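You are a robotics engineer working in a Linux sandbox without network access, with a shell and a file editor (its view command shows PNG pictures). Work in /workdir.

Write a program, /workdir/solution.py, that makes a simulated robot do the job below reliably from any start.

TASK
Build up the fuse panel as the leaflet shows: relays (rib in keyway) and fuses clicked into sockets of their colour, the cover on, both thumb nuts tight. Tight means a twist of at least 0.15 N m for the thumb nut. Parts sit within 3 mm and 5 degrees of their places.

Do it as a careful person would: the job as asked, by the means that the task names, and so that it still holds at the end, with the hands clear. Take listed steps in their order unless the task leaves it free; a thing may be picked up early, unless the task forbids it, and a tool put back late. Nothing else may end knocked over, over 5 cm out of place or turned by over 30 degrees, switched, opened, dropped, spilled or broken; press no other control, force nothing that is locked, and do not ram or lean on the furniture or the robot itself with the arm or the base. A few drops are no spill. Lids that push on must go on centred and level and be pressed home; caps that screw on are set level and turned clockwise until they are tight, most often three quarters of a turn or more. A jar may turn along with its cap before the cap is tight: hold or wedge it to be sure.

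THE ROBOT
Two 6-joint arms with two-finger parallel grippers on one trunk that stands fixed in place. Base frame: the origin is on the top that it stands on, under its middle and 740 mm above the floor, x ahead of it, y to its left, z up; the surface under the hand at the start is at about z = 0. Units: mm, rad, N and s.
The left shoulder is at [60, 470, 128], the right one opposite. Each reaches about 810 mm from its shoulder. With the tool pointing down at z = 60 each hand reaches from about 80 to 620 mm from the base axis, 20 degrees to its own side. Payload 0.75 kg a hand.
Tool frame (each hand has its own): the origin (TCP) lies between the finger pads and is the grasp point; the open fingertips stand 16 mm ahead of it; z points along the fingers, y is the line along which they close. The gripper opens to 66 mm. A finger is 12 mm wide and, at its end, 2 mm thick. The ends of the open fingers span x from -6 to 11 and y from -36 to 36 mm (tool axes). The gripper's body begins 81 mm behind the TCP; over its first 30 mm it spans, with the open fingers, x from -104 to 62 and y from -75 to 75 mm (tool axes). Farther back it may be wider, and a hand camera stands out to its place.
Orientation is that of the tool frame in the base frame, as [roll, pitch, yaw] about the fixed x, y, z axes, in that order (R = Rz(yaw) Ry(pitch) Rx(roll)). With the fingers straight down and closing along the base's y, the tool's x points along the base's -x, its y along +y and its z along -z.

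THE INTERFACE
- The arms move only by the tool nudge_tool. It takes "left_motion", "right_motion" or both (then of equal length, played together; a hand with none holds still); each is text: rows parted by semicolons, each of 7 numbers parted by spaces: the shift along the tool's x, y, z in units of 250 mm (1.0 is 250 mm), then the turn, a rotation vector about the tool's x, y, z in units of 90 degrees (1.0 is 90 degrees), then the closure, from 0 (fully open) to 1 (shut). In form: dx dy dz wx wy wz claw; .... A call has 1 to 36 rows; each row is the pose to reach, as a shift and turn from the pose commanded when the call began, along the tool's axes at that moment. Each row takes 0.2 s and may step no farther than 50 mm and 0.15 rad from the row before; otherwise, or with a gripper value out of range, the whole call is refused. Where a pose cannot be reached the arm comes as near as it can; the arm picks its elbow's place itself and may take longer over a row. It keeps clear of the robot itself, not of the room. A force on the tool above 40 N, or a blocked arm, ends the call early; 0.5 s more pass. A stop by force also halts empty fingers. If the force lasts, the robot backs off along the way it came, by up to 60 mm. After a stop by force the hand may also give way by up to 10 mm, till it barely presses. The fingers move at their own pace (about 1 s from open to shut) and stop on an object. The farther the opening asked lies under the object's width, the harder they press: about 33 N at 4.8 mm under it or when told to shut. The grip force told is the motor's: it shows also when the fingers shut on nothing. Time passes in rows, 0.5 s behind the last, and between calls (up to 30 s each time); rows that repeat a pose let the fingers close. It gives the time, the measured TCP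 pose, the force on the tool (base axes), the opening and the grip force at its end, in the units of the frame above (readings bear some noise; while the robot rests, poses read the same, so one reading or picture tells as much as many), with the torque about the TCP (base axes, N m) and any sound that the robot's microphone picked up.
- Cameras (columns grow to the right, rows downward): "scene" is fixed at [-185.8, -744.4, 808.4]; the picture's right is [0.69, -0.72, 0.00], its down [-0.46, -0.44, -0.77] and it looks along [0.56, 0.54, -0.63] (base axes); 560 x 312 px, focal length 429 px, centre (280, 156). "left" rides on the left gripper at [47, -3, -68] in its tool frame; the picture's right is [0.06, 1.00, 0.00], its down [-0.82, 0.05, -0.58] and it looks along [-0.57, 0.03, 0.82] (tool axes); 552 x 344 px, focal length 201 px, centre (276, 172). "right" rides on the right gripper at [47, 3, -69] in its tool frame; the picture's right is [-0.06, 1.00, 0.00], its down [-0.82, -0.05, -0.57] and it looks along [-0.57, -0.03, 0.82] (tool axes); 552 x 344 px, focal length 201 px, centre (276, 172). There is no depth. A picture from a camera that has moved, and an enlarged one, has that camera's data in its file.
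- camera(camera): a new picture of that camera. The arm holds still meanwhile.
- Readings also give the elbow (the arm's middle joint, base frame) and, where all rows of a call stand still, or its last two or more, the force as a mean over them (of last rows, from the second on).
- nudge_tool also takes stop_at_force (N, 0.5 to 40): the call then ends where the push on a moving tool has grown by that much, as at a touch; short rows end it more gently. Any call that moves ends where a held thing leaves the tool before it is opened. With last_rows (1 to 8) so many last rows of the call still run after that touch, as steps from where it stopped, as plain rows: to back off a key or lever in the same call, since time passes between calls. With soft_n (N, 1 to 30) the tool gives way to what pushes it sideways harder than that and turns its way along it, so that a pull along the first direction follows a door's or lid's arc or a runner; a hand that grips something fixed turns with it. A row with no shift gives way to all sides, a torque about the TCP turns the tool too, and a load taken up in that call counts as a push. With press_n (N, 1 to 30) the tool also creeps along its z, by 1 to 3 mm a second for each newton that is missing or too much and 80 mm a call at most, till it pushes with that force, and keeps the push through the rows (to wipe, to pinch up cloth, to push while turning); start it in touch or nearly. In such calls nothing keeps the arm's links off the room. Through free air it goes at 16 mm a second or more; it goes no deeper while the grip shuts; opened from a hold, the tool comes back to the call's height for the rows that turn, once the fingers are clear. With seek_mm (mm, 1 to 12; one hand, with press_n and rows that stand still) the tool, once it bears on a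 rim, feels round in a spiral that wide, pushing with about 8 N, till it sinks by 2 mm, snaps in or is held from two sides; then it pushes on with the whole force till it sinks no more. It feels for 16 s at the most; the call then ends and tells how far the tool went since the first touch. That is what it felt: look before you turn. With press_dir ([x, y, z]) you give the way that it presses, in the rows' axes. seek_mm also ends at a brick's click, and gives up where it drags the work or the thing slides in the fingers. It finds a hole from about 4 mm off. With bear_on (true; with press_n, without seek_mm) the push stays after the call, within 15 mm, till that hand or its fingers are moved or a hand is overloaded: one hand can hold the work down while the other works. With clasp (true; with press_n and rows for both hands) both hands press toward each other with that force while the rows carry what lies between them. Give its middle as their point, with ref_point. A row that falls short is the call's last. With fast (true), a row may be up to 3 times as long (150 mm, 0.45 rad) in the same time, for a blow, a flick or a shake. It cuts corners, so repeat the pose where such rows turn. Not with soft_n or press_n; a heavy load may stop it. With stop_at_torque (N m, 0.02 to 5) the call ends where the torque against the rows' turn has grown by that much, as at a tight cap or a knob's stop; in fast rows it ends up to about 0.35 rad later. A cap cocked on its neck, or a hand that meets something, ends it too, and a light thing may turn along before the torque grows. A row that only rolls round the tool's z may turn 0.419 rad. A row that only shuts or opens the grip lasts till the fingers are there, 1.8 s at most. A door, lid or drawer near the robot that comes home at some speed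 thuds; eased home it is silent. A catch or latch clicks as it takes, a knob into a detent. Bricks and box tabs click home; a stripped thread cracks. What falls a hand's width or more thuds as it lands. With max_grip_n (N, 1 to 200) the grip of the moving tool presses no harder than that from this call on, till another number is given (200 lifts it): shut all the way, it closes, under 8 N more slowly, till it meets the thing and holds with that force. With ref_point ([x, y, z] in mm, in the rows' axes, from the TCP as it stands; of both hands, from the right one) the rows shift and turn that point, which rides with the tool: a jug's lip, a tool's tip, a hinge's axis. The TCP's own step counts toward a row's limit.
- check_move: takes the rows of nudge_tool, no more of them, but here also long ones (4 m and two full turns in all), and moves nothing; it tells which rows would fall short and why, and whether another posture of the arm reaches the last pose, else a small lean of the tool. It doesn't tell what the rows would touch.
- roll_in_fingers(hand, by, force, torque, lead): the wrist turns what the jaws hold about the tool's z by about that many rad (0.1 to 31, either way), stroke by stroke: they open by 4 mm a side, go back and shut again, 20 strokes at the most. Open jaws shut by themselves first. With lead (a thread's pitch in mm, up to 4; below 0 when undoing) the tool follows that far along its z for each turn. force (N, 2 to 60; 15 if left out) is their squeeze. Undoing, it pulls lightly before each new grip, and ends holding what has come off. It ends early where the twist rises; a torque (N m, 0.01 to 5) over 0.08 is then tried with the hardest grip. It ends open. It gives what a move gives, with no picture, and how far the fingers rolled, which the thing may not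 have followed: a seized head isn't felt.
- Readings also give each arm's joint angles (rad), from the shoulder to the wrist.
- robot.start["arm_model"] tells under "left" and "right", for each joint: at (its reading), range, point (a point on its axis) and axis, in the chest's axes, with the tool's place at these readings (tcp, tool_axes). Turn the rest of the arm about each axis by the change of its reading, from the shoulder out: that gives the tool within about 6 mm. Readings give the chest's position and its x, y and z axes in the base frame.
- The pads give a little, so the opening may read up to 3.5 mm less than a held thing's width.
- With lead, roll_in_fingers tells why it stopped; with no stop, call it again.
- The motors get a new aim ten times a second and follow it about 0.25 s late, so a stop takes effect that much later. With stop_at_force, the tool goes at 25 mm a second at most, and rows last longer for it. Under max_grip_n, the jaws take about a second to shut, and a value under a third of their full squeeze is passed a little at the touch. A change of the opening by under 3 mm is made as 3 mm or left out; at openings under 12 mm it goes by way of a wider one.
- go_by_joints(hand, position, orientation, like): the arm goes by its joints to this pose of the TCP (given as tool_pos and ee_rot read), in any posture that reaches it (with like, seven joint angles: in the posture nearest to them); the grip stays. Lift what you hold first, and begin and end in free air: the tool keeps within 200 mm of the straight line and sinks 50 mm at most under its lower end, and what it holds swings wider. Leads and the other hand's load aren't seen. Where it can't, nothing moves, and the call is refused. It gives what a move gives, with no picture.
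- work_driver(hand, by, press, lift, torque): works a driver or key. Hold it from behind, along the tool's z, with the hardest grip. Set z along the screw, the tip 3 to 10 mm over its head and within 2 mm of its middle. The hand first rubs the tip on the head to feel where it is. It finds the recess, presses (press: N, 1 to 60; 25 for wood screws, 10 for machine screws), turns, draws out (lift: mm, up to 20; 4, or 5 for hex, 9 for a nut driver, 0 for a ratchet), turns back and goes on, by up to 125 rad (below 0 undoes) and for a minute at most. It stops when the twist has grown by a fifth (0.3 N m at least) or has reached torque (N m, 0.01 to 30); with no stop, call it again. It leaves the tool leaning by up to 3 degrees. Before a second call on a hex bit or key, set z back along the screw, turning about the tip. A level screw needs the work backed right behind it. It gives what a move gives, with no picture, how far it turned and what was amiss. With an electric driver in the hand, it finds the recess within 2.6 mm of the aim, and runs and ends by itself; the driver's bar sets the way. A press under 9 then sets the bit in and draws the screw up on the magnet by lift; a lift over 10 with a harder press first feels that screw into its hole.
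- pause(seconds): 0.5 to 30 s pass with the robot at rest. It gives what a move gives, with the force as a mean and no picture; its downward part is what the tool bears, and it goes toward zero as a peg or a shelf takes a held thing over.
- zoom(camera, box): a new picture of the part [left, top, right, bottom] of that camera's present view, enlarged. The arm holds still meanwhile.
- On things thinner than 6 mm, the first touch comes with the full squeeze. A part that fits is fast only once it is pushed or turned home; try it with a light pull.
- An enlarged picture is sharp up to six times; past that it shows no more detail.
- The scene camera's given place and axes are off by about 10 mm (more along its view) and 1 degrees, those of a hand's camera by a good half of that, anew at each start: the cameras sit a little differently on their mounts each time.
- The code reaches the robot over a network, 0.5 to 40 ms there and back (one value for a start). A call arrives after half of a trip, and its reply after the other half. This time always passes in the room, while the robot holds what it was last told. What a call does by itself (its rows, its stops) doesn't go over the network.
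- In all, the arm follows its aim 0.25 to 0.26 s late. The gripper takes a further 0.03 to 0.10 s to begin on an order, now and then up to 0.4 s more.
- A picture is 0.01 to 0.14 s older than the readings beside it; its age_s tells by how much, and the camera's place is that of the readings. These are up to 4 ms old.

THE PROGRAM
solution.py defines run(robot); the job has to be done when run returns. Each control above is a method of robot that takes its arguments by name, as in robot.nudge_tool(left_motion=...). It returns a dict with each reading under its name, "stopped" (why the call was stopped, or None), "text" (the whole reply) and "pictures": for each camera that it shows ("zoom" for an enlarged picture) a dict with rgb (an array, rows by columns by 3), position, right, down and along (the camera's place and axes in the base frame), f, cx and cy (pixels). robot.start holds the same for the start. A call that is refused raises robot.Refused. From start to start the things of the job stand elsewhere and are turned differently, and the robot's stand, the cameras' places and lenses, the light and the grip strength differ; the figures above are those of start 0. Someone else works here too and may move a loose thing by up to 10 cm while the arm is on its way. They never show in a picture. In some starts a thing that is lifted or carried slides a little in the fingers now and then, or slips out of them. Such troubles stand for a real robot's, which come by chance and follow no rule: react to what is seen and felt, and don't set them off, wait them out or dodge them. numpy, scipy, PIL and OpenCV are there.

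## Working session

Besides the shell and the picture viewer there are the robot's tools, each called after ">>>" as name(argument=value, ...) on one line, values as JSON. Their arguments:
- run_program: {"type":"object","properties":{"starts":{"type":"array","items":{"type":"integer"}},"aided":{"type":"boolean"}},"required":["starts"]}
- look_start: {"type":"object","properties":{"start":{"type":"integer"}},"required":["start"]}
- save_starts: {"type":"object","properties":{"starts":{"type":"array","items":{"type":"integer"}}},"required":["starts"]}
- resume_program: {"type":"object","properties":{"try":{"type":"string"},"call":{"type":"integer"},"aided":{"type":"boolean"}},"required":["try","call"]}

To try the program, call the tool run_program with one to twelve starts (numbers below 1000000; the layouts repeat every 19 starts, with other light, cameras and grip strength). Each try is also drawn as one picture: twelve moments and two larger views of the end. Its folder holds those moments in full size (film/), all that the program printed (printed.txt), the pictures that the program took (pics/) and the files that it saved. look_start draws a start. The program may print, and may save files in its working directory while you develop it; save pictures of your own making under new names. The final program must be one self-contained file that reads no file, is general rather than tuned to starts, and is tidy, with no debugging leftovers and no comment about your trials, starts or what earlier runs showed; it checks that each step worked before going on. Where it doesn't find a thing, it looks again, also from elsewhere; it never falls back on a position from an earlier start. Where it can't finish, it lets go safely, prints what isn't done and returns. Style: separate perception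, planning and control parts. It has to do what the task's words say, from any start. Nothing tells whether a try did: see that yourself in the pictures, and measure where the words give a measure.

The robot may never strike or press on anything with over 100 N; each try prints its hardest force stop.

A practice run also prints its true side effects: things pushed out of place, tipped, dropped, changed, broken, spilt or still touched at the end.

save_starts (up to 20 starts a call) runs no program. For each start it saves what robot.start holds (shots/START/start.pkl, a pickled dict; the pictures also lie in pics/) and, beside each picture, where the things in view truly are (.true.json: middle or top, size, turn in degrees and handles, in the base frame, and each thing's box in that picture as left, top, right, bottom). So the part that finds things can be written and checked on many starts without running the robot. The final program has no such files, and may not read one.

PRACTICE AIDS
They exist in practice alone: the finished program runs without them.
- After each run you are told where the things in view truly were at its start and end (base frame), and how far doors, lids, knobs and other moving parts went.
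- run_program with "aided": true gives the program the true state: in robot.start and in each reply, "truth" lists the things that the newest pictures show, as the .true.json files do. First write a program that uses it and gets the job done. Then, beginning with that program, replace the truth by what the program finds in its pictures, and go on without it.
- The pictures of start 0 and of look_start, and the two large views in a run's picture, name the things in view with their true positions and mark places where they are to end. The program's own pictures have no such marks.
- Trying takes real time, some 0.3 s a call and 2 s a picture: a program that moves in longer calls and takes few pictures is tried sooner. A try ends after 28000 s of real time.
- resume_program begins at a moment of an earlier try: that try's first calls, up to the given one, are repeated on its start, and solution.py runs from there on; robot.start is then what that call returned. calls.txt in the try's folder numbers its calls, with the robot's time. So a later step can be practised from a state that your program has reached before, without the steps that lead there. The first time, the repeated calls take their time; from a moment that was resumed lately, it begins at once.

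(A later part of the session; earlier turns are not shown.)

```bash
cd /workdir; cat src/8_job.py
```

```text
# ======================================================================================
# The job
# ======================================================================================

SURVEY_TARGETS = np.array([(110, 20), (330, 60), (550, 130), (590, 400), (340, 480), (330, 270), (120, 250),
                           (110, -200), (330, -200), (520, -170), (560, -480), (330, -480)])
MOST_ACTIONS, MOST_TROUBLES = 220, 45
TIGHT = 0.28


class Job:
    def __init__(self, robot):
        self.robot = robot
        self.arms = [Arm(robot, "left"), Arm(robot, "right")]
        self.calibration = Calibration(self.arms)
        self.scene = Scene()
        self.busy = None
        self.actions = self.troubles = 0
        self.doubts = []

    # ---- getting about

    def other(self, arm):
        return self.arms[1 - self.arms.index(arm)]

    def obstacles(self, arm, without=()):
        """What the arm has to keep clear of, once the other one is parked."""
        other = self.other(arm)
        posture = other.home if other is self.busy else other.q
        return Obstacles(self.scene.boxes(without) + arm_boxes(other.chain, posture, other.width))

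    def travel(self, arm, q):
        """Take the arm to joint angles by a free route; the other arm is parked first."""
        if self.busy is not arm:
            if self.busy is not None:
                self.park(self.busy)
            self.busy = arm
        for _ in range(3):
            path = route(arm.chain, arm.q, q, self.obstacles(arm), arm.hand)
            if path is None:
                raise Blocked("there is no free way for the arm")
            arm.resync()
            if arm.follow(path):
                return
        raise Blocked("the arm was held up")

    def hover(self, arm, tool):
        """Go to above a pose, and remember it if the arm cannot get there."""
        try:
            self.travel(arm, arm.chain.joints(shifted(tool, HOVER * Z)))
        except Blocked:
            self.scene.failed_tools.append(tool)
            raise

    def park(self, arm):
        self.busy = arm
        self.travel(arm, arm.home)
        self.busy = None

    def look_from(self, arm, postures, clearance=25):
        """Go to the first of the postures that is clear; False if there is none."""
        obstacles, hand = self.obstacles(arm), arm.hand
        for q in postures:
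            if room(arm.chain, q, obstacles, hand) >= clearance:
                self.travel(arm, q)
                arm.wait()
                return True
        return False

    # ---- calibration

    def read_fingertips(self, arm):
        view = arm.view(apply(arm.pose, fingertip_outline(arm.width)[0]), 14, hide_fingers=False)
        fit = fit_fingertips(view)
        if fit.share > 0.8:
            self.calibration.add(arm, view, fit, of_panel=False)
        return fit.share > 0.8

    def read_labels(self, arm):
        """Fit the panel in the arm's present view and feed the calibration; False if it does not show."""
        if self.scene.panel is None:
            view = arm.view()
            ahead = frame(p=view.on_level(view.size * [0.5, 0.2], PANEL_HEIGHT))
            guess = search_panel(view, ahead, 200, deg(np.arange(-24, 25, 4)))
        else:
            view = arm.view(apply(self.scene.panel, LABEL_OUTLINE[0]), 15)
            guess = search_panel(view, self.scene.panel, 60, deg(np.arange(-9, 10, 3)))
        if guess is None:
            return False
        fit = fit_labels([view], guess, (4, 3, 1.5, 1, 0.6))
        if fit.matched < 160 or fit.share < 0.5:
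            return False
        self.calibration.add(arm, view, fit)
        self.scene.panel = self.calibration.panel
        return True

    def find_panel(self):
        for x, y in ((260, -20), (260, -170), (260, 130), (160, -20), (360, -20)):
            for arm in reversed(self.arms):
                postures = viewpoints(arm, [x, y, PANEL_HEIGHT], (270, 230), -arm.sign * deg([0, 40]))
                if self.look_from(arm, postures) and self.read_labels(arm):
                    return
        raise Trouble("the panel was not found")

    def calibrate(self):
        for arm in reversed(self.arms):
            self.park(arm)
        self.find_panel()
        for arm in reversed(self.arms):
            labels, fingertips = 0, 0
            for q in calibration_postures(arm, self.scene.panel, self.obstacles(arm)):
                labels += self.look_from(arm, [q]) and self.read_labels(arm)
                if labels > 3 and fingertips < 2:
                    fingertips += self.read_fingertips(arm)
            if labels < 5:
                raise Trouble(f"the {arm.side} camera could not be calibrated")

    # ---- looking for things

    def survey(self):
        """Look the whole table over; the places looked at differ a little each time."""
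        views, stray = [], np.random.default_rng(self.actions).uniform(-50, 50, 2) * (self.scene.table is not None)
        for arm in self.arms:
            for x, y in SURVEY_TARGETS + stray:
                if (y > self.scene.panel[1, 3]) == (arm.sign > 0):
                    if self.look_from(arm, viewpoints(arm, [x, y, 0], (380, 320, 260), deg([0, 20, -20, 180]))):
                        views += arm.panorama()
        self.scene.survey(views)

    def get_bearings(self):
        self.calibrate()
        self.survey()

    def look_at(self, point, distances, headings):
        """Bring a camera over a point, if possible that of the nearer arm; returns the arm."""
        for arm in sorted(self.arms, key=lambda arm: norm(arm.chain.shoulder - point) - 120 * (arm is self.busy)):
            if self.look_from(arm, viewpoints(arm, point, distances, headings)):
                if arm.width < 20:
                    arm.grip(45)
                return arm
        raise Trouble("there is no place to look from")

    def inspect(self, point):
        """Take a close look at the things near a point, and look around if one of them has gone."""
        scene, point = self.scene, np.r_[point[:2], 10.0]
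        missing = scene.missing(scene.things).total()
        arm = self.look_at(point, (190, 230, 160, 280), deg(np.arange(0, 360, 60) + 23 * self.troubles))
        scene.update([arm.view(point, 75)], close=True)
        if scene.missing(scene.things).total() > missing:
            self.troubles += 0.5
            self.look_around(point)
        for thing in scene.things:
            thing.checked |= norm(thing.place[:2] - point[:2]) < 25

    def look_around(self, point):
        """Look for missing things in the wider surroundings of a point."""
        for heading in deg([0, 180, 90]):
            arm = self.look_at(np.r_[point[:2], 0], (350, 300, 260), heading + deg([0, 25, -25, 50, -50]))
            self.scene.update(arm.panorama())
            if not self.scene.missing(self.scene.things):
                return

    def clear_up(self, point):
        """Find out what has changed around a point."""
        self.inspect(point)
        if self.scene.missing(self.scene.things):
            self.look_around(point)

    # ---- handling loose things

    def planner(self, thing, *gone):
        return MovePlanner(thing, {arm: self.obstacles(arm, (thing, *gone)) for arm in self.arms}, self.scene)

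    def approach(self, arm, thing, tool, opening):
        """Hover over a tool pose (in the thing's frame) and measure the thing anew; returns the pose to go to."""
        self.hover(arm, thing.pose @ tool)
        arm.grip(opening)
        again = find_again(arm.view(thing.place, thing.kind.radius + 20), thing)
        if again is None:
            self.scene.failed_tools.append(thing.pose @ tool)
            self.scene.things.remove(thing)
            raise Trouble(f"the {thing} does not lie as expected", thing.place)
        turned, thing.pose = gap(again.pose, thing.pose)[1] > 1, again.pose
        if turned:
            raise Trouble(f"the rib of the {thing} is on another side")
        return thing.pose @ tool

    def take(self, move):
        thing, arm = move.thing, move.arm
        tool = self.approach(arm, thing, move.hold.tool, move.opening)
        above = shifted(tool, (thing.top - apply(tool, TIP)[2] + 6) * Z)
        arm.line(above)
        arm.settle(above, 1.2, 3)
        arm.line(tool, 10)
        if arm.settle(tool) < 3.0:
            arm.grip(0)
        if not -3.5 < arm.width - move.hold.width < 1.5:
            self.scene.failed_tools.append(tool)
            arm.grip(move.opening)
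            raise Trouble(f"the fingers missed the {thing}", thing.place)
        self.scene.things.remove(thing)
        arm.load = Thing(thing.kind, thing.colour, inv(move.hold.tool))
        if move.support is not None:
            self.draw_out(arm, move.support)
        arm.line(shifted(tool, HOVER * Z))

    def draw_out(self, arm, support):
        """Draw the load up out of a rack, in which it may sit tight, while the other hand holds the rack down."""
        helper = self.busy = self.other(arm)
        grasp = arm.pose
        try:
            helper.grip(0)
            self.hover(helper, support)
            helper.line(shifted(support, -4 * Z), 8)
            helper.press(helper.pose, -30 * Z)
            if not arm.work_loose():
                raise Trouble(f"the {arm.load} is stuck in its rack", arm.pose[:3, 3])
        except Trouble:
            self.scene.failed_tools.append(grasp)
            arm.relax()
            arm.grip(45)
            raise
        finally:
            self.attempt(helper.rise, HOVER)
            self.attempt(self.park, helper)
            self.busy = arm

    def lay(self, arm, pose):
        """Lay the load down at a pose."""
        load, tool = arm.load, pose @ inv(arm.load.pose)
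        self.hover(arm, tool)
        arm.line(shifted(tool, 7 * Z))
        arm.settle(shifted(tool, 6 * Z), 1.5, 3)
        if not arm.touching:
            arm.line(shifted(tool, 0.8 * Z), 8)
        arm.grip(arm.width + 12)
        load.pose, load.checked = pose, True
        self.scene.things.append(load)
        arm.line(shifted(tool, HOVER * Z))

    def put_away(self, arm):
        """Lay the load down on any free patch of the table, much as it is held."""
        pose = free_place(arm, self.obstacles(arm), self.scene)
        self.lay(arm, pose)
        self.scene.things[-1].checked = False

    def slide(self, thing, arm, tool, shift):
        """Drag a thing along the table with the shut fingertips on its top."""
        tool = self.approach(arm, thing, inv(thing.pose) @ tool, 30)
        arm.grip(0)
        arm.line(shifted(tool, 8 * Z))
        arm.settle(shifted(tool, 7 * Z), 1.0)
        arm.line(tool, 8)
        arm.press(arm.pose, -6 * Z)
        arm.drag(shift, -6 * Z)
        arm.relax()
        arm.rise(HOVER)
        thing.pose = shifted(thing.pose, shift)
        self.inspect(thing.place)

    def free(self, thing):
        """Work toward a thing that the fingers cannot get at: take a neighbour away, or slide the thing out."""
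        self.troubles += 1
        for other in self.scene.neighbours(thing):
            if self.planner(thing, other).takes(carrying_holds(thing)):
                if not other.checked:
                    return self.inspect(other.place)
                if move := self.planner(other).into_the_open(away_from=thing.place):
                    self.take(move)
                    return self.lay(move.arm, move.goal)
        way = self.planner(thing).drag()
        if way is None:
            raise Trouble(f"the {thing} cannot be reached", thing.place)
        self.slide(thing, *way)

    # ---- fitting things to the panel

    def line_up(self, arm, seat):
        """Measure, over a seat, how the load sits in the fingers; returns the seat as this camera sees it."""
        load, scene = arm.load, self.scene
        corners = apply(inv(arm.mount @ twist(arm.mount_error)) @ load.pose, load.kind.body)
        box, views = arm.lens.box_around(corners, 14), []
        for by in ((-14, 6, HOVER), (7, -6, 34), (0, 0, 26)):
            arm.line(shifted(seat, by) @ inv(load.pose))
            views.append(arm.picture(box))
        grip = HandFit(views, load)
        if grip.share < 0.35:
            raise Trouble(f"the {load} does not show in the fingers")
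        held = Thing(load.kind, load.colour, views[-1].tool @ grip.pose)
        read_print(views[-1], held)
        load.pose = inv(views[-1].tool) @ held.pose
        if gap(load.pose, grip.pose)[1] > 1:
            raise Trouble(f"the rib of the {load} is on another side")
        view = arm.view(seat[:3, 3], 75)
        hidden = [Thing(load.kind, load.colour, view.tool @ load.pose)] + scene.fitted()
        view = view.without([thing.hulls(1.5)[0] for thing in hidden])
        fit = fit_labels([view], scene.panel, (3, 2, 1, 0.6), np.diag([6, 6, 10] + [4e5] * 3))
        return fit.pose @ inv(scene.panel) @ seat if fit.matched > 25 and fit.share > 0.45 else seat

    def offer(self, arm, seat, engage):
        """Bring the load over a seat and try a few times to engage it there. What cannot be lifted off again is engaged."""
        self.hover(arm, shifted(seat, RUN_UP + 20 * Z * (arm.load.kind is COVER)) @ inv(arm.load.pose))
        for _ in range(3):
            if engage(Fitting(arm, self.line_up(arm, seat))) or not arm.rise(20, 4.0):
                return
            self.troubles += 0.5
        self.scene.failed_tools.append(seat @ inv(arm.load.pose))
        raise Trouble(f"the {arm.load} does not go into its place")

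    def insert(self, move):
        arm, socket = move.arm, move.place
        arm.heard.clear()
        self.offer(arm, move.goal, Fitting.push_in)
        socket.filled, socket.fast, socket.presses = True, arm.clicked, 0
        arm.grip(move.hold.width + 4)
        arm.rise(30)

    def press_home(self, socket):
        """Press on the part in a socket with the shut fingertips till it clicks."""
        scene = self.scene
        top = apply(scene.panel, socket.middle + (socket.kind.size[2] / 2 + socket.started) * Z)
        ways = touches(top, {arm: self.obstacles(arm) for arm in self.arms}, 0.15)
        if not ways or socket.presses == 2:
            scene.count_as_loose(socket)
            raise Trouble(f"the {socket} has to be put in again")
        _, arm, tool = min(ways, key=lambda way: way[0] + norm(way[1].chain.shoulder - top) / 60 + scene.distrust(way[2])
                           + 0.2 * abs(way[1].chain.joints(way[2]) - way[1].q).sum())
        socket.presses += 1
        arm.grip(0)
        self.travel(arm, arm.chain.joints(shifted(tool, 19 * Z)))
        depth = arm.click(tool)
        socket.fast, socket.filled = arm.clicked, arm.clicked or depth < arm.NOTHING_THERE
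        arm.line(shifted(tool, 29 * Z))
        if not socket.filled:
            raise Trouble(f"the {socket} is not in its socket", top)
        if not socket.fast:
            scene.failed_tools.append(tool)
            raise Trouble(f"the {socket} did not click")

    def put_cover_on(self, move):
        self.offer(move.arm, move.goal, Fitting.lower_onto_studs)
        move.place.filled = move.place.fast = True
        move.arm.grip(move.hold.width + 20)
        move.arm.rise(HOVER)

    def screw_on(self, move):
        arm, grip = move.arm, move.arm.load.pose
        wound_back = lambda seat: abs(arm.chain.joints(seat @ inv(grip))[5] + arm.STROKE / 2)
        seat = min(move.place.seats(self.scene.panel), key=wound_back)
        try:
            self.offer(arm, shifted(seat, move.place.started * Z), Fitting.start_thread)
        finally:
            move.place.filled = arm.load is None  # a nut that has left the fingers may sit on the stud
        move.place.filled = True
        self.run_down(arm, move.place)

    def run_down(self, arm, place):
        """With the fingers around a nut on its stud, turn it stroke by stroke until it is tight."""
        over = shifted(place.seats(self.scene.panel)[0], 3.5 * Z) @ FITTING_HOLDS[NUT][0].tool
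        wound_back = np.r_[arm.chain.joints(over)[:5], -arm.STROKE / 2]
        for _ in range(14):
            arm.grip(38)
            arm.roll(wound_back[5] - arm.q[5], 0 * Z)
            arm.settle(arm.chain.tool(wound_back))
            arm.grip(0, 15)
            place.filled = arm.width > 15
            place.fast = place.filled and not arm.roll(arm.STROKE, -4 * Z, stop_at_torque=0.1) and arm.withstands(TIGHT)
            if place.fast or not place.filled:
                break
        arm.grip(38)
        arm.rise(HOVER)
        if not place.filled:
            raise Trouble(f"the {place} is not on its stud", over[:3, 3])
        if not place.fast:
            raise Trouble(f"the {place} is not tight yet")

    def tighten(self, place):
        """Go back to a nut that sits loose on its stud, and turn it tight."""
        nut = Thing(NUT, place.colour, shifted(place.seats(self.scene.panel)[0], 3.5 * Z))
        move = cheapest(self.planner(nut).takes(FITTING_HOLDS[NUT]))
        if move is None:
            raise Trouble(f"the {place} cannot be reached")
        arm, tool = move.arm, nut.pose @ move.hold.tool
        self.hover(arm, tool)
        arm.grip(move.opening)
        arm.line(tool, 10)
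        self.run_down(arm, place)

    # ---- what to do next

    def effort(self, thing, places):
        planner = self.planner(thing)
        move = planner.straight_in([place for place in places if place.suits(thing)])
        if move:
            return move.cost - thing.checked
        return 20 + min([take.cost for take in planner.takes(carrying_holds(thing))], default=20) - thing.checked

    def fetch(self, places):
        """Bring the handiest thing one move nearer to one of the places."""
        things = [thing for thing in self.scene.things if any(place.suits(thing) for place in places)]
        if not things:
            self.troubles += 6
            return self.survey()
        thing = min(things, key=lambda thing: self.effort(thing, places))
        if not thing.checked:
            return self.inspect(thing.place)
        planner, places = self.planner(thing), [place for place in places if place.suits(thing)]
        move = planner.best_move(places)
        if move is None:
            return self.free(thing)
        self.take(move)
        if move.place is None:
            return self.lay(move.arm, move.goal)
        {COVER: self.put_cover_on, NUT: self.screw_on}.get(thing.kind, self.insert)(move)

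    def advance(self, step):
        """Do the next thing toward a step of the leaflet."""
        loose = [place for place in step if place.filled and not place.fast]
        if self.busy and self.busy.load:
            self.put_away(self.busy)
        elif self.doubts:
            self.clear_up(self.doubts.pop())
        elif loose:
            (self.tighten if loose[0].kind is NUT else self.press_home)(loose[0])
        else:
            self.fetch([place for place in step if not place.filled])

    def attempt(self, action, *arguments):
        """Carry out an action; after a trouble, get the hand clear and note where things may have changed.

        A picture from which nothing can be reckoned counts as a trouble too.
        """
        while True:
            try:
                return action(*arguments)
            except (Trouble, ValueError, cv2.error) as trouble:
                print(f"Trouble: {trouble}.")
                self.troubles += 1
                if getattr(trouble, "place", None) is not None:
                    self.doubts.append(trouble.place)
                if self.busy is None or action == self.busy.rise:
                    return
                action, arguments = self.busy.rise, [HOVER]

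    def build(self):
        """Go through the leaflet's steps in their order, as far as possible."""
        for step in self.scene.steps:
            while not all(place.fast for place in step):
                if self.troubles > MOST_TROUBLES or self.actions > MOST_ACTIONS:
                    return
                self.actions += 1
                self.attempt(self.advance, step)

    def finish(self):
        """Let go, take the hands clear, and tell what is left to do."""
        if self.busy and self.busy.load:
            self.attempt(self.put_away, self.busy)
        if self.busy:
            self.attempt(self.park, self.busy)
        left = [str(place) for place in self.scene.places if not place.fast]
        print("Not done: " + "; ".join(left) + "." if left else "The fuse panel is built up.")


def run(robot):
    job = Job(robot)
    while job.scene.table is None and job.troubles < 3:
        job.attempt(job.get_bearings)
    if job.scene.table is not None:
        job.build()
    job.finish()
```

```bash
cd /workdir; cat stress.py; cat h.py | head -120; cat hooks.py | head -150; cat cfg.py; cat old/dev_wrapper.py
```

```text
"""Dev only: let go of carried things now and then, to practise the recovery."""
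from h import *
def drops(p,seed,kinds=None):
    g=np.random.default_rng(seed); fp.MOST_TROUBLES,fp.MOST_ACTIONS=150,400; count=collections.Counter()
    @wrap(Job,'take')
    def _(f,job,m):
        f(job,m); k=m.thing.kind
        m.arm.dropping=g.random()<p[k.name] and count[k]<{'relay':5,'fuse':6,'thumb nut':2,'cover':1}[k.name]; count[k]+=m.arm.dropping
    @wrap(Arm,'send')
    def _(f,arm,aims,**kw):
        if not(getattr(arm,'dropping',False) and arm.load and len(aims)>=4): return f(arm,aims,**kw)
        arm.dropping=False; k=g.integers(1,len(aims)-1); load,arm.load=arm.load,None
        f(arm,aims[:k]); arm.closure=max(0,1-(arm.width+9)/66); f(arm,aims[k:k+2]); arm.closure=1.
        f(arm,[arm.aim]*2); arm.load=load; log('  DROP',load,arm.pose[:3,3].round(),arm.width); print('DROP',load,arm.pose[:3,3].round())
        return f(arm,[arm.aim])
"""Dev harness: logging, overlays, checkpoints."""
import fp
from dev import *
ALL=[FUSE,RELAY,NUT,COVER,LEAFLET,*RACKS]
class P(pickle.Pickler):
    def persistent_id(s,o):
        if isinstance(o,Kind): return ALL.index(o)
        if isinstance(o,Spy): return 'robot'
def load(path,robot=None):
    class U(pickle.Unpickler):
        def persistent_load(s,i): return robot if i=='robot' else ALL[i]
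    job,n=U(open(path,'rb')).load()
    fresh=Scene()
    for k,v in vars(fresh).items():
        if not hasattr(job.scene,k): setattr(job.scene,k,v)
    sc=job.scene
    if not hasattr(job,'doubts'): job.doubts=[]
    if not hasattr(job,'actions'): job.actions=0
    for p,q in zip(sc.places,fresh.places):
        for k,v in vars(q).items():
            if k not in('filled','fast','presses') or not hasattr(p,k): setattr(p,k,v)
    if hasattr(sc,'sockets'):
        for o,p in zip(sc.sockets,sc.places): p.filled=o.filled; p.fast=getattr(o,'clicked',False)
        sc.places[17].filled=getattr(sc,'covered',False); del sc.sockets
        for t in sc.of_kind(NUT): t.pose=frame(None,[*t.place[:2],10])
    return job,n
def save(job,path,n): P(open(path,'wb')).dump((job,n))
class Spy:
    def __init__(s,r): s.r=r; s.Refused=r.Refused; s.start=r.start; s.n=0; s.t=0; s.wall=0; s.truth=[]; s.pics=0; s.last={}
    def __getattr__(s,n):
        f=getattr(s.r,n)
        def g(**k):
            if time.time()-T0>LIMIT[0]: raise SystemExit('WALL LIMIT')
            t=time.time(); o=f(**k); s.wall+=time.time()-t; s.n+=1; s.t=o.get('time_s',s.t); s.last=o
            if n in('zoom','camera'): s.truth=o.get('truth') or []; s.pics+=1
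            if o.get('heard'): log('   heard',o['heard'],n)
            if o.get('stopped'): log('   STOP',n,str(o['stopped'])[:150])
            elif 'as far as' in o.get('text',''): log('   SHORT',n)
            return o
        return g
LIMIT=[4800]; SENDS=[]; R=[None]; T0=time.time(); N=[0]; LOG=[None]
def log(*a):
    if LOG[0] is None: LOG[0]=open('log.txt','w',buffering=1)
    print(f'{R[0].n if R[0] else 0}',*a,file=LOG[0])
def snap(view,things,tag,panel=None):
    im=bgr(view)
    for t in things:
        for b in t.boxes(): wire(im,view,b)
    if panel is not None: dots(im,view,apply(panel,LABEL_OUTLINE[0]),r=.7)
    n=R[0].n if R[0] else 0
    cv2.imwrite(f'd{n:04d}_{tag.split()[0]}.jpg',text(im,f'{n} {tag}'))
def rel(T): v=untwist(T); return f'{v[:3].round(1)} {np.degrees(v[3:]).round(1)}'
def wrap(owner,name):
    def deco(g):
        f=getattr(owner,name); setattr(owner,name,lambda *a,**k: g(f,*a,**k)); return g
    return deco
def keep(name,obj):
    with open(name+'.pkl','wb') as f: P(f).dump(obj)
def small(v):
    v=copy.copy(v); v.rgb=v.rgb.astype(np.float16); v.clear=v.clear.astype(np.uint8); v.arm=None; return v
def unkeep(path):
    class U(pickle.Unpickler):
        def persistent_load(s,i): return None if i=='robot' else ALL[i]
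    def fix(o):
        if isinstance(o,View): o.rgb=o.rgb.astype(np.float32); o.clear=o.clear.astype(np.float32)
        elif isinstance(o,(list,tuple)): [fix(x) for x in o]
        return o
    return fix(U(open(path,'rb')).load())
def install():
    import hooks; hooks.install()
def run(robot):
    robot=R[0]=Spy(robot); cfg=json.load(open('/workdir/tmp/cfg.json')); install()
    s=int(os.getcwd().split('start')[-1]); state=cfg.get('state','').replace('%',str(s))
    try:
        if robot.start.get('time_s',0)>1 and state:
            job,robot.n=load('/workdir/'+state,robot)
            t=max(a.reading['time_s'] for a in job.arms)
            if abs(t-robot.start['time_s'])>8: print('STATE MISMATCH',t,robot.start['time_s'])
        else:
            if robot.start.get('time_s',0)>1:
                robot.start=dict(robot.pause(seconds=.5),pictures={k:robot.camera(camera=k)['pictures'][k] for k in('left','right')})
            job=Job(robot); job.attempt(job.get_bearings)
        exec(cfg['do'],dict(globals(),job=job,robot=robot))
    except SystemExit as e: print('EXIT',e)
    finally:
        try: save(job,f'state{robot.n:04d}.pkl',robot.n); keep('sends',SENDS)
        except Exception as e: print(e)
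        print(f'calls {robot.n} sim {robot.t:.0f} wall {time.time()-T0:.0f} in calls {robot.wall:.0f} pics {robot.pics}')
from h import *
def install():
    @wrap(Job,'attempt')
    def _(f,job,step,*a):
        save(job,f'state{R[0].n:04d}.pkl',R[0].n); log(f'== {step.__name__} sim {R[0].t:.0f} wall {time.time()-T0:.0f}')
        return f(job,step,*a)
    @wrap(Trouble,'__init__')
    def _(f,s,*a): log('  TROUBLE',*a); return f(s,*a)
    @wrap(Scene,'update')
    def _(f,sc,views,close=False):
        t=time.time(); keep(f'upd{R[0].n:04d}',([small(v) for v in views],sc,close)) if len(views)<3 else 0
        f(sc,views,close)
        if len(views)<3:
            for v in views: snap(v,sc.things+sc.fixtures,'update')
        seen=[t for t in sc.things if max(v.shows(t.place) for v in views)>.5]
        log(f'  update {time.time()-t:.1f}s',[f'{t.colour[:2]}{t.kind.name[0]} {t.score:.2f} {t.place.round().astype(int)}' for t in seen],'missing',[f'{c} {k.name}' for c,k in sc.missing(sc.things)])
    @wrap(fp,'find_again')
    def _(f,view,thing,*a):
        r=f(view,thing,*a); snap(view,[r or thing],f'hover {r.score:.2f}' if r else 'hover NONE'); log(f'  hover {r.score:.2f} dz {r.place[2]-thing.place[2]:.1f} '+rel(inv(thing.pose)@r.pose) if r else '  hover NONE'); keep(f'hov{R[0].n:04d}',(small(view),thing)); return r
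    @wrap(HandFit,'__init__')
    def _(f,fit,views,thing):
        f(fit,views,thing); g,s,grip=fit.pose,fit.share,thing.pose; snap(views[-1],[Thing(thing.kind,'',views[-1].tool@g)],f'hand {s:.2f}'); log(f'  hand {s:.2f}',rel(inv(grip)@g))
        keep(f'hand{R[0].n:04d}',([small(v) for v in views],thing,grip))
    @wrap(fp,'fit_labels')
    def _(f,views,guess,reaches,*a):
        r=f(views,guess,reaches,*a)
        if len(reaches)==4: snap(views[0],[],f'sight {r.matched}',r.pose); log(f'  labels {r.matched} {r.share:.2f}',rel(inv(guess)@r.pose))
        return r
    @wrap(Job,'take')
    def _(f,job,m):
        T=m.thing.pose@m.hold.tool
        log(f' take {m.thing} {m.thing.place.round()} {m.arm.side} cost {m.cost:.1f} open {m.opening:.0f} tilt {np.degrees(np.arccos(-T[2,2])):.0f} ->',m.place or (m.goal[:3,3].round() if m.goal is not None else None))
        if m.support is not None: log('  support',m.support[:3,3].round(),m.support[:3,2].round(2))
        f(job,m); log('  width',m.arm.width)
    @wrap(Arm,'grip')
    def _(f,arm,w,*a):
        f(arm,w,*a)
        if w==0: log('   shut',arm.width)
    @wrap(Arm,'settle')
    def _(f,arm,goal,*a):
        n=R[0].n; r=f(arm,goal,*a); log(f'   settle x{R[0].n-n} {(arm.pose[:3,3]-goal[:3,3]).round(1)} F {arm.force}'); return r
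    @wrap(Arm,'press')
    def _(f,arm,at,force,*a):
        r=f(arm,at,force,*a); log(f'   press {norm(force):.0f} z {at[2,3]:.1f} moved {(arm.pose[:3,3]-at[:3,3]).round(1)} F {arm.force} w {arm.width}'); return r
    for name in('push_in','lower_onto_studs','start_thread'):
        @wrap(Fitting,name)
        def _(f,s,name=name):
            r=f(s); log(' ',name,r,rel(inv(s.seat)@s.arm.pose@s.grip),'z0',s.at(0)[2,3].round(1)); return r
    for name in('insert','put_cover_on','screw_on'):
        @wrap(Job,name)
        def _(f,job,m):
            f(job,m); log('  FITTED',m.place,m.place.fast)
    @wrap(Arm,'click')
    def _(f,arm,top):
        r=f(arm,top); log('  click',arm.clicked,arm.side,'lean',np.degrees(np.arccos(-arm.pose[2,2])).round(),'off',(arm.pose-top)[:3,3].round(1)); return r
    @wrap(Arm,'rise')
    def _(f,arm,h,*a):
        p=arm.pose; r=f(arm,h,*a)
        if a: log('   rise',arm.side,h,r,(arm.pose-p)[:3,3].round(1),'F',arm.force,arm.width)
        return r
    @wrap(Arm,'work_loose')
    def _(f,arm):
        r=f(arm); log('  work_loose',r); return r
    @wrap(Arm,'roll')
    def _(f,arm,*a,**k):
        r=f(arm,*a,**k); log('   roll',round(a[0],1),arm.pose[:3,3].round(1),'q5',arm.q[5].round(3),'lag',(arm.aim-arm.read_joints())[5].round(3),arm.reading[arm.side+'_ft_torque'],'F',arm.force,arm.width); return r
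    @wrap(Arm,'withstands')
    def _(f,arm,t):
        n=R[0].n; q=arm.q[5]; r=f(arm,t); log('  withstands',r,R[0].n-n,'turned',(arm.q[5]-q).round(3),'lag',(arm.aim-arm.read_joints())[5].round(3),arm.reading[arm.side+'_ft_torque'],arm.width); return r
    @wrap(Job,'slide')
    def _(f,job,t,arm,tool,shift):
        log(' slide',t,t.place.round(),arm.side,shift.round(),'tilt',np.degrees(np.arccos(-tool[2,2])).round()); f(job,t,arm,tool,shift)
    @wrap(Job,'put_away')
    def _(f,job,arm): log(' put away',arm.load); f(job,arm)
    @wrap(Arm,'send')
    def _(f,arm,aims,**k):
        r=f(arm,aims,**k); SENDS.append((R[0].n,arm.side,arm.aim.copy(),arm.read_joints(),arm.force,np.array(arm.reading[arm.side+'_ft_torque']),arm.offsets.copy())); return r
    @wrap(Arm,'seek')
    def _(f,arm,*a):
        p=arm.pose; f(arm,*a); log('   seek moved',(arm.pose-p)[:3,3].round(1))
import json,sys
json.dump({'state':sys.argv[1],'do':sys.argv[2]},open('/workdir/tmp/cfg.json','w'))
import sys; sys.path.insert(0,'/workdir')
from h import run
```

```bash
cd /workdir; for s in 190 191 192 193 194 195; do echo "== $s"; wc -l runs/048_start$s/log.txt; grep -n -i -E "DROP|Trouble" runs/048_start$s/log.txt | cut -c1-150 | head -24; done
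```

```text
== 190
2702 runs/048_start190/log.txt
21:203   DROP purple relay [146.  40. 117.] 0.0
22:204   TROUBLE the purple relay slipped from the fingers [145.78  39.68 116.91]
41:257   TROUBLE the blue relay does not lie as expected [90. 80. 14.]
95:374   DROP blue relay [299.  28. 101.] 0.0
96:375   TROUBLE the blue relay slipped from the fingers [299.19  27.58 101.24]
108:403   TROUBLE the fingers missed the blue relay [291.24  37.9   56.81]
118:420   TROUBLE the arm was held up
158:500   TROUBLE the fingers missed the blue relay [287.03  39.71  52.5 ]
164:511   TROUBLE the blue relay does not lie as expected [283.23  37.25  52.5 ]
173:531   TROUBLE the fingers missed the blue relay [283.75  35.23  52.5 ]
183:552   DROP blue relay [164. -75.  81.] 0.0
184:553   TROUBLE the blue relay slipped from the fingers [163.56 -75.4   81.87]
201:592   TROUBLE the rib of the blue relay is on another side
246:677   DROP white relay [ 135. -159.   91.] 0.0
247:678   TROUBLE the white relay slipped from the fingers [ 134.81 -159.2    91.01]
259:705   DROP white relay [252. -29. 132.] 0.0
260:706   TROUBLE the white relay slipped from the fingers [252.23 -28.68 132.51]
282:765   TROUBLE the fingers missed the purple relay [ 122.72 -138.89   14.  ]
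301:815   TROUBLE the purple relay does not lie as expected [ 130. -180.   14.]
315:851   TROUBLE the fingers missed the purple relay [ 129.63 -179.37   14.02]
326:879   TROUBLE the purple relay does not lie as expected [ 130.48 -180.63   23.5 ]
337:907   TROUBLE the purple relay does not lie as expected [ 129.13 -179.06   23.5 ]
348:937   TROUBLE the purple relay does not lie as expected [ 130.14 -178.9    14.  ]
359:967   TROUBLE the purple relay does not lie as expected [ 130.25 -180.46   23.5 ]
== 191
1046 runs/048_start191/log.txt
45:265   TROUBLE the rib of the white relay is on another side
53:283   DROP white relay [ 118. -205.   84.] 0.0
54:284   TROUBLE the white relay slipped from the fingers [ 117.83 -205.45   83.53]
102:384   DROP white relay [  95. -132.   65.] 0.0
103:385   TROUBLE the white relay slipped from the fingers [  94.94 -131.56   65.16]
112:404   TROUBLE the fingers missed the white relay [  51.29 -140.81   14.05]
126:434   TROUBLE the white relay does not lie as expected [130. 180.  14.]
132:443   TROUBLE the white relay does not lie as expected [132.37 183.03  14.  ]
148:483   DROP white relay [412.  23.  75.] 0.0
149:484   TROUBLE the white relay slipped from the fingers [412.44  23.2   74.49]
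194:574   TROUBLE the fingers missed the white relay [460.11 -62.11  14.22]
204:592   TROUBLE the fingers missed the white relay [460.91 -58.8   14.  ]
214:615   TROUBLE the fingers missed the white relay [463.3  -66.24  14.01]
224:636   TROUBLE the fingers missed the white relay [457.23 -65.93  13.67]
307:811   DROP yellow fuse [207. -54. 140.] 0.0
308:812   TROUBLE the yellow fuse slipped from the fingers [207.03 -53.52 139.89]
323:853   DROP green fuse [258. 155. 130.] 0.0
324:854   TROUBLE the green fuse slipped from the fingers [257.77 154.95 129.65]
339:897   DROP yellow fuse [242. -55. 148.] 0.0
340:898   TROUBLE the yellow fuse slipped from the fingers [242.   -55.27 148.35]
355:940   DROP yellow fuse [240. -69. 146.] 0.0
356:941   TROUBLE the yellow fuse slipped from the fingers [240.1  -68.64 146.23]
372:981   DROP green fuse [229. 252. 110.] 0.0
373:982   TROUBLE the green fuse slipped from the fingers [228.94 251.69 109.78]
== 192
1117 runs/048_start192/log.txt
42:250   TROUBLE the white relay does not lie as expected [533.51 480.37  14.04]
57:292   DROP white relay [188. 124. 120.] 0.0
58:293   TROUBLE the white relay slipped from the fingers [188.28 124.39 119.62]
108:397   DROP blue relay [370. 214. 115.] 0.0
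109:398   TROUBLE the blue relay slipped from the fingers [369.96 214.   115.42]
123:430   TROUBLE the blue relay does not lie as expected [431.44 249.01  23.5 ]
129:439   TROUBLE the blue relay does not lie as expected [431.83 249.04  23.5 ]
135:448   TROUBLE the blue relay does not lie as expected [431.4 247.6  23.5]
141:457   TROUBLE the blue relay does not lie as expected [431.62 248.87  23.5 ]
147:466   TROUBLE the blue relay does not lie as expected [431.82 248.74  23.5 ]
153:475   TROUBLE the blue relay does not lie as expected [431.2  247.76  23.5 ]
159:484   TROUBLE the blue relay does not lie as expected [431.21 247.86  23.5 ]
165:493   TROUBLE the blue relay does not lie as expected [431.81 248.54  23.5 ]
171:502   TROUBLE the blue relay does not lie as expected [431.48 249.08  23.5 ]
177:511   TROUBLE the blue relay does not lie as expected [431.5  248.79  23.5 ]
183:520   TROUBLE the blue relay does not lie as expected [431.28 247.73  23.5 ]
189:529   TROUBLE the blue relay does not lie as expected [431.73 248.91  23.5 ]
195:538   TROUBLE the blue relay does not lie as expected [431.77 248.75  23.5 ]
201:548   TROUBLE the blue relay does not lie as expected [431.46 248.87  23.5 ]
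207:557   TROUBLE the blue relay does not lie as expected [431.67 248.92  23.5 ]
213:567   TROUBLE the blue relay does not lie as expected [431.32 247.73  23.5 ]
219:576   TROUBLE the blue relay does not lie as expected [431.82 249.19  23.5 ]
225:585   TROUBLE the blue relay does not lie as expected [431.7  248.96  23.5 ]
231:594   TROUBLE the blue relay does not lie as expected [431.66 249.46  23.5 ]
== 193
1184 runs/048_start193/log.txt
20:217   DROP white relay [227. -47. 135.] 0.0
21:218   TROUBLE the white relay slipped from the fingers [226.54 -46.92 134.58]
35:250   DROP white relay [ 433. -138.  116.] 0.0
36:251   TROUBLE the white relay slipped from the fingers [ 432.88 -138.38  116.4 ]
45:270   TROUBLE the white relay does not lie as expected [ 463.21 -253.31   14.01]
55:287   DROP white relay [ 348. -141.  140.] 0.0
56:288   TROUBLE the white relay slipped from the fingers [ 348.35 -140.74  140.56]
65:304   TROUBLE the fingers missed the white relay [ 376.05 -176.61   14.02]
74:318   TROUBLE the fingers missed the white relay [ 373.33 -177.5    16.81]
83:331   TROUBLE the fingers missed the white relay [ 374.23 -177.47   14.  ]
92:344   TROUBLE the fingers missed the white relay [ 374.36 -176.31   17.35]
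101:359   TROUBLE the fingers missed the white relay [ 373.68 -174.65   17.09]
107:368   TROUBLE the white relay does not lie as expected [ 374.17 -173.47   14.  ]
119:389   TROUBLE the blue relay slipped from the fingers [370.99 414.31  66.73]
160:465   TROUBLE the fingers missed the white relay [ 376.07 -175.57   14.  ]
169:478   TROUBLE the fingers missed the white relay [ 376.57 -173.25   13.98]
178:492   TROUBLE the fingers missed the white relay [ 375.75 -172.5    17.44]
222:578   TROUBLE the fingers missed the white relay [ 376.1  -171.49   16.91]
270:666   DROP blue relay [ 92. 164.  69.] 0.0
271:667   TROUBLE the blue relay slipped from the fingers [ 91.83 164.33  68.93]
277:677   TROUBLE the rib of the blue relay is on another side
293:711   DROP blue relay [274. -64. 125.] 0.0
294:712   TROUBLE the blue relay slipped from the fingers [274.53 -64.46 125.11]
302:728   TROUBLE the blue relay does not lie as expected [247.47 -13.65  51.01]
== 194
521 runs/048_start194/log.txt
47:252   DROP white relay [120.  20. 119.] 0.0
48:253   TROUBLE the white relay slipped from the fingers [120.05  20.29 119.18]
94:356   DROP white relay [434. 268. 104.] 0.0
95:357   TROUBLE the white relay slipped from the fingers [434.15 268.48 104.3 ]
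108:391   DROP white relay [225. 143.  96.] 0.0
109:392   TROUBLE the white relay slipped from the fingers [225.48 143.04  96.45]
115:402   TROUBLE the white relay does not lie as expected [225.6   75.02  51.  ]
130:440   DROP blue relay [132. -64.  68.] 0.0
131:441   TROUBLE the blue relay slipped from the fingers [131.96 -64.3   68.03]
172:530   DROP white relay [326.  14. 104.] 0.0
173:531   TROUBLE the white relay slipped from the fingers [325.65  13.85 104.08]
184:560   TROUBLE the white relay does not lie as expected [325.43 -64.25  51.  ]
193:587   TROUBLE the white relay cannot be reached [534.93 130.81  14.  ]
212:636   TROUBLE the white relay does not lie as expected [410.  60.  14.]
240:689   TROUBLE the white relay cannot be reached [534.93 130.81  14.  ]
244:696   TROUBLE the white relay cannot be reached [534.93 130.81  14.  ]
248:701   TROUBLE the white relay cannot be reached [534.93 130.81  14.  ]
252:706   TROUBLE the white relay cannot be reached [534.93 130.81  14.  ]
256:711   TROUBLE the white relay cannot be reached [534.93 130.81  14.  ]
260:716   TROUBLE the white relay cannot be reached [534.93 130.81  14.  ]
264:721   TROUBLE the white relay cannot be reached [534.93 130.81  14.  ]
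268:726   TROUBLE the white relay cannot be reached [534.93 130.81  14.  ]
272:731   TROUBLE the white relay cannot be reached [534.93 130.81  14.  ]
276:736   TROUBLE the white relay cannot be reached [534.93 130.81  14.  ]
== 195
497 runs/048_start195/log.txt
12:180   DROP blue relay [135. 140. 103.] 0.0
13:181   TROUBLE the blue relay slipped from the fingers [134.59 139.94 102.58]
37:250   DROP blue relay [ 105. -190.  107.] 0.0
38:251   TROUBLE the blue relay slipped from the fingers [ 105.16 -190.09  106.89]
59:310   DROP purple relay [220.  19. 131.] 0.0
60:311   TROUBLE the purple relay slipped from the fingers [220.12  19.07 130.75]
77:354   TROUBLE the blue relay does not lie as expected [ 130. -200.   14.]
83:365   TROUBLE the blue relay does not lie as expected [ 140.13 -195.66   14.  ]
97:390   TROUBLE the blue relay does not lie as expected [ 130. -140.   14.]
111:418   TROUBLE the rib of the blue relay is on another side
119:433   DROP blue relay [105. 130.  64.] 0.0
120:434   TROUBLE the blue relay slipped from the fingers [105.37 129.31  64.66]
134:470   DROP white relay [241. 164. 114.] 0.0
135:471   TROUBLE the white relay slipped from the fingers [240.7  163.76 113.92]
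178:570   TROUBLE the rib of the blue relay is on another side
265:773   TROUBLE the white relay does not lie as expected [237.68  76.2   54.5 ]
276:803   TROUBLE the white relay does not lie as expected [232.92  74.6   51.  ]
287:831   TROUBLE the white relay does not lie as expected [229.21  72.93  51.  ]
335:996   TROUBLE the white relay does not lie as expected [ 593.62 -306.67   14.  ]
385:1509   TROUBLE the white relay does not lie as expected [580.03 145.63  14.  ]
```

```bash
cd /workdir; cat dsheet.py; sed -n 108,135p runs/048_start192/log.txt | cut -c1-220; ls runs/048_start192 | grep -E "d04[0-4]"; python3 dsheet.py 048_start192 400 440
```

```text
import sys,glob,cv2,numpy as np,os
d=sys.argv[1]; a,b=int(sys.argv[2]),int(sys.argv[3])
ims=[cv2.resize(cv2.imread(f),(400,250),interpolation=cv2.INTER_AREA) for f in sorted(glob.glob(d+'/d[0-9]*.jpg')) if a<=int(os.path.basename(f)[1:5])<=b][:20]
while len(ims)%4: ims.append(ims[0]*0)
cv2.imwrite('tmp/a.png',np.vstack([np.hstack(ims[i:i+4]) for i in range(0,len(ims),4)]))
397   DROP blue relay [370. 214. 115.] 0.0
398   TROUBLE the blue relay slipped from the fingers [369.96 214.   115.42]
399 == advance sim 531 wall 463
404   update 2.5s ['grf 0.91 [366 229   4]', 'grf 0.85 [427 207   4]', 'grf 0.65 [437 133   4]', 'blr 0.46 [432 246  14]', 'whr 0.64 [336 177  51]'] missing []
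404 == advance sim 536 wall 468
408   update 6.8s ['blf 0.86 [379 119   5]', 'grf 0.74 [437 133   4]', 'whr 0.52 [253 175  52]'] missing []
408 == advance sim 542 wall 478
412   update 2.8s ['ref 0.89 [183 226   4]'] missing ['white relay']
417   update 8.6s ['yef 0.89 [438 346   5]', 'grf 0.87 [366 229   4]', 'blf 0.87 [379 118   5]', 'blf 0.86 [492 417   4]', 'ref 0.81 [183 227   4]', 'grf 0.73 [427 207   4]', 'blr 0.72 [430 247  14]', 'dat 0.69 [  34 -23
422   update 8.7s ['yef 0.89 [423  60   4]', 'ref 0.89 [184 226   4]', 'blf 0.88 [379 118   5]', 'grf 0.86 [438 133   4]', 'orf 0.84 [380 -86   4]', 'whr 0.79 [178 261  14]', 'ref 0.74 [ 13 231   4]', 'dat 0.73 [ 429 -14
422 == advance sim 566 wall 511
426   update 4.8s ['grf 0.86 [427 208   4]', 'grf 0.86 [366 229   4]', 'grf 0.83 [438 134   4]', 'yef 0.79 [438 346   5]', 'blr 0.76 [431 249  24]'] missing []
426 == advance sim 576 wall 520
426  take blue relay [431. 249.  24.] left cost 0.4 open 45 tilt 15 -> blue relay in row 1, place 1 from the right
430   hover NONE
430   TROUBLE the blue relay does not lie as expected [431.44 249.01  23.5 ]
431 == advance sim 589 wall 527
435   update 1.3s ['grf 0.85 [428 207   4]', 'grf 0.81 [366 230   4]', 'blr 0.75 [432 249  24]'] missing []
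435 == advance sim 598 wall 533
435  take blue relay [432. 249.  24.] left cost 0.4 open 45 tilt 15 -> blue relay in row 1, place 1 from the right
439   hover NONE
439   TROUBLE the blue relay does not lie as expected [431.83 249.04  23.5 ]
440 == advance sim 604 wall 536
444   update 1.2s ['grf 0.77 [427 207   4]', 'blr 0.76 [431 248  24]', 'grf 0.65 [366 229   4]'] missing []
444 == advance sim 607 wall 539
444  take blue relay [431. 248.  24.] left cost 0.6 open 45 tilt 35 -> blue relay in row 1, place 1 from the right
448   hover NONE
448   TROUBLE the blue relay does not lie as expected [431.4 247.6  23.5]
d0404_update.jpg
d0408_update.jpg
d0412_update.jpg
d0417_update.jpg
d0422_update.jpg
d0426_update.jpg
d0430_hover.jpg
d0435_update.jpg
d0439_hover.jpg
d0444_update.jpg
d0448_hover.jpg
upd0404.pkl
upd0408.pkl
upd0412.pkl
upd0417.pkl
upd0422.pkl
upd0426.pkl
upd0435.pkl
upd0444.pklTraceback (most recent call last):
  File "/workdir/dsheet.py", line 5, in <module>
    cv2.imwrite('tmp/a.png',np.vstack([np.hstack(ims[i:i+4]) for i in range(0,len(ims),4)]))
                            ~~~~~~~~~^^^^^^^^^^^^^^^^^^^^^^^^^^^^^^^^^^^^^^^^^^^^^^^^^^^^^^
    return _nx.concatenate(arrs, 0, dtype=dtype, casting=casting)
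           ~~~~~~~~~~~~~~~^^^^^^^^^^^^^^^^^^^^^^^^^^^^^^^^^^^^^^^
ValueError: need at least one array to concatenate
```

```bash
cd /workdir; python3 dsheet.py runs/048_start192 404 448
```

```text
(no output)
```

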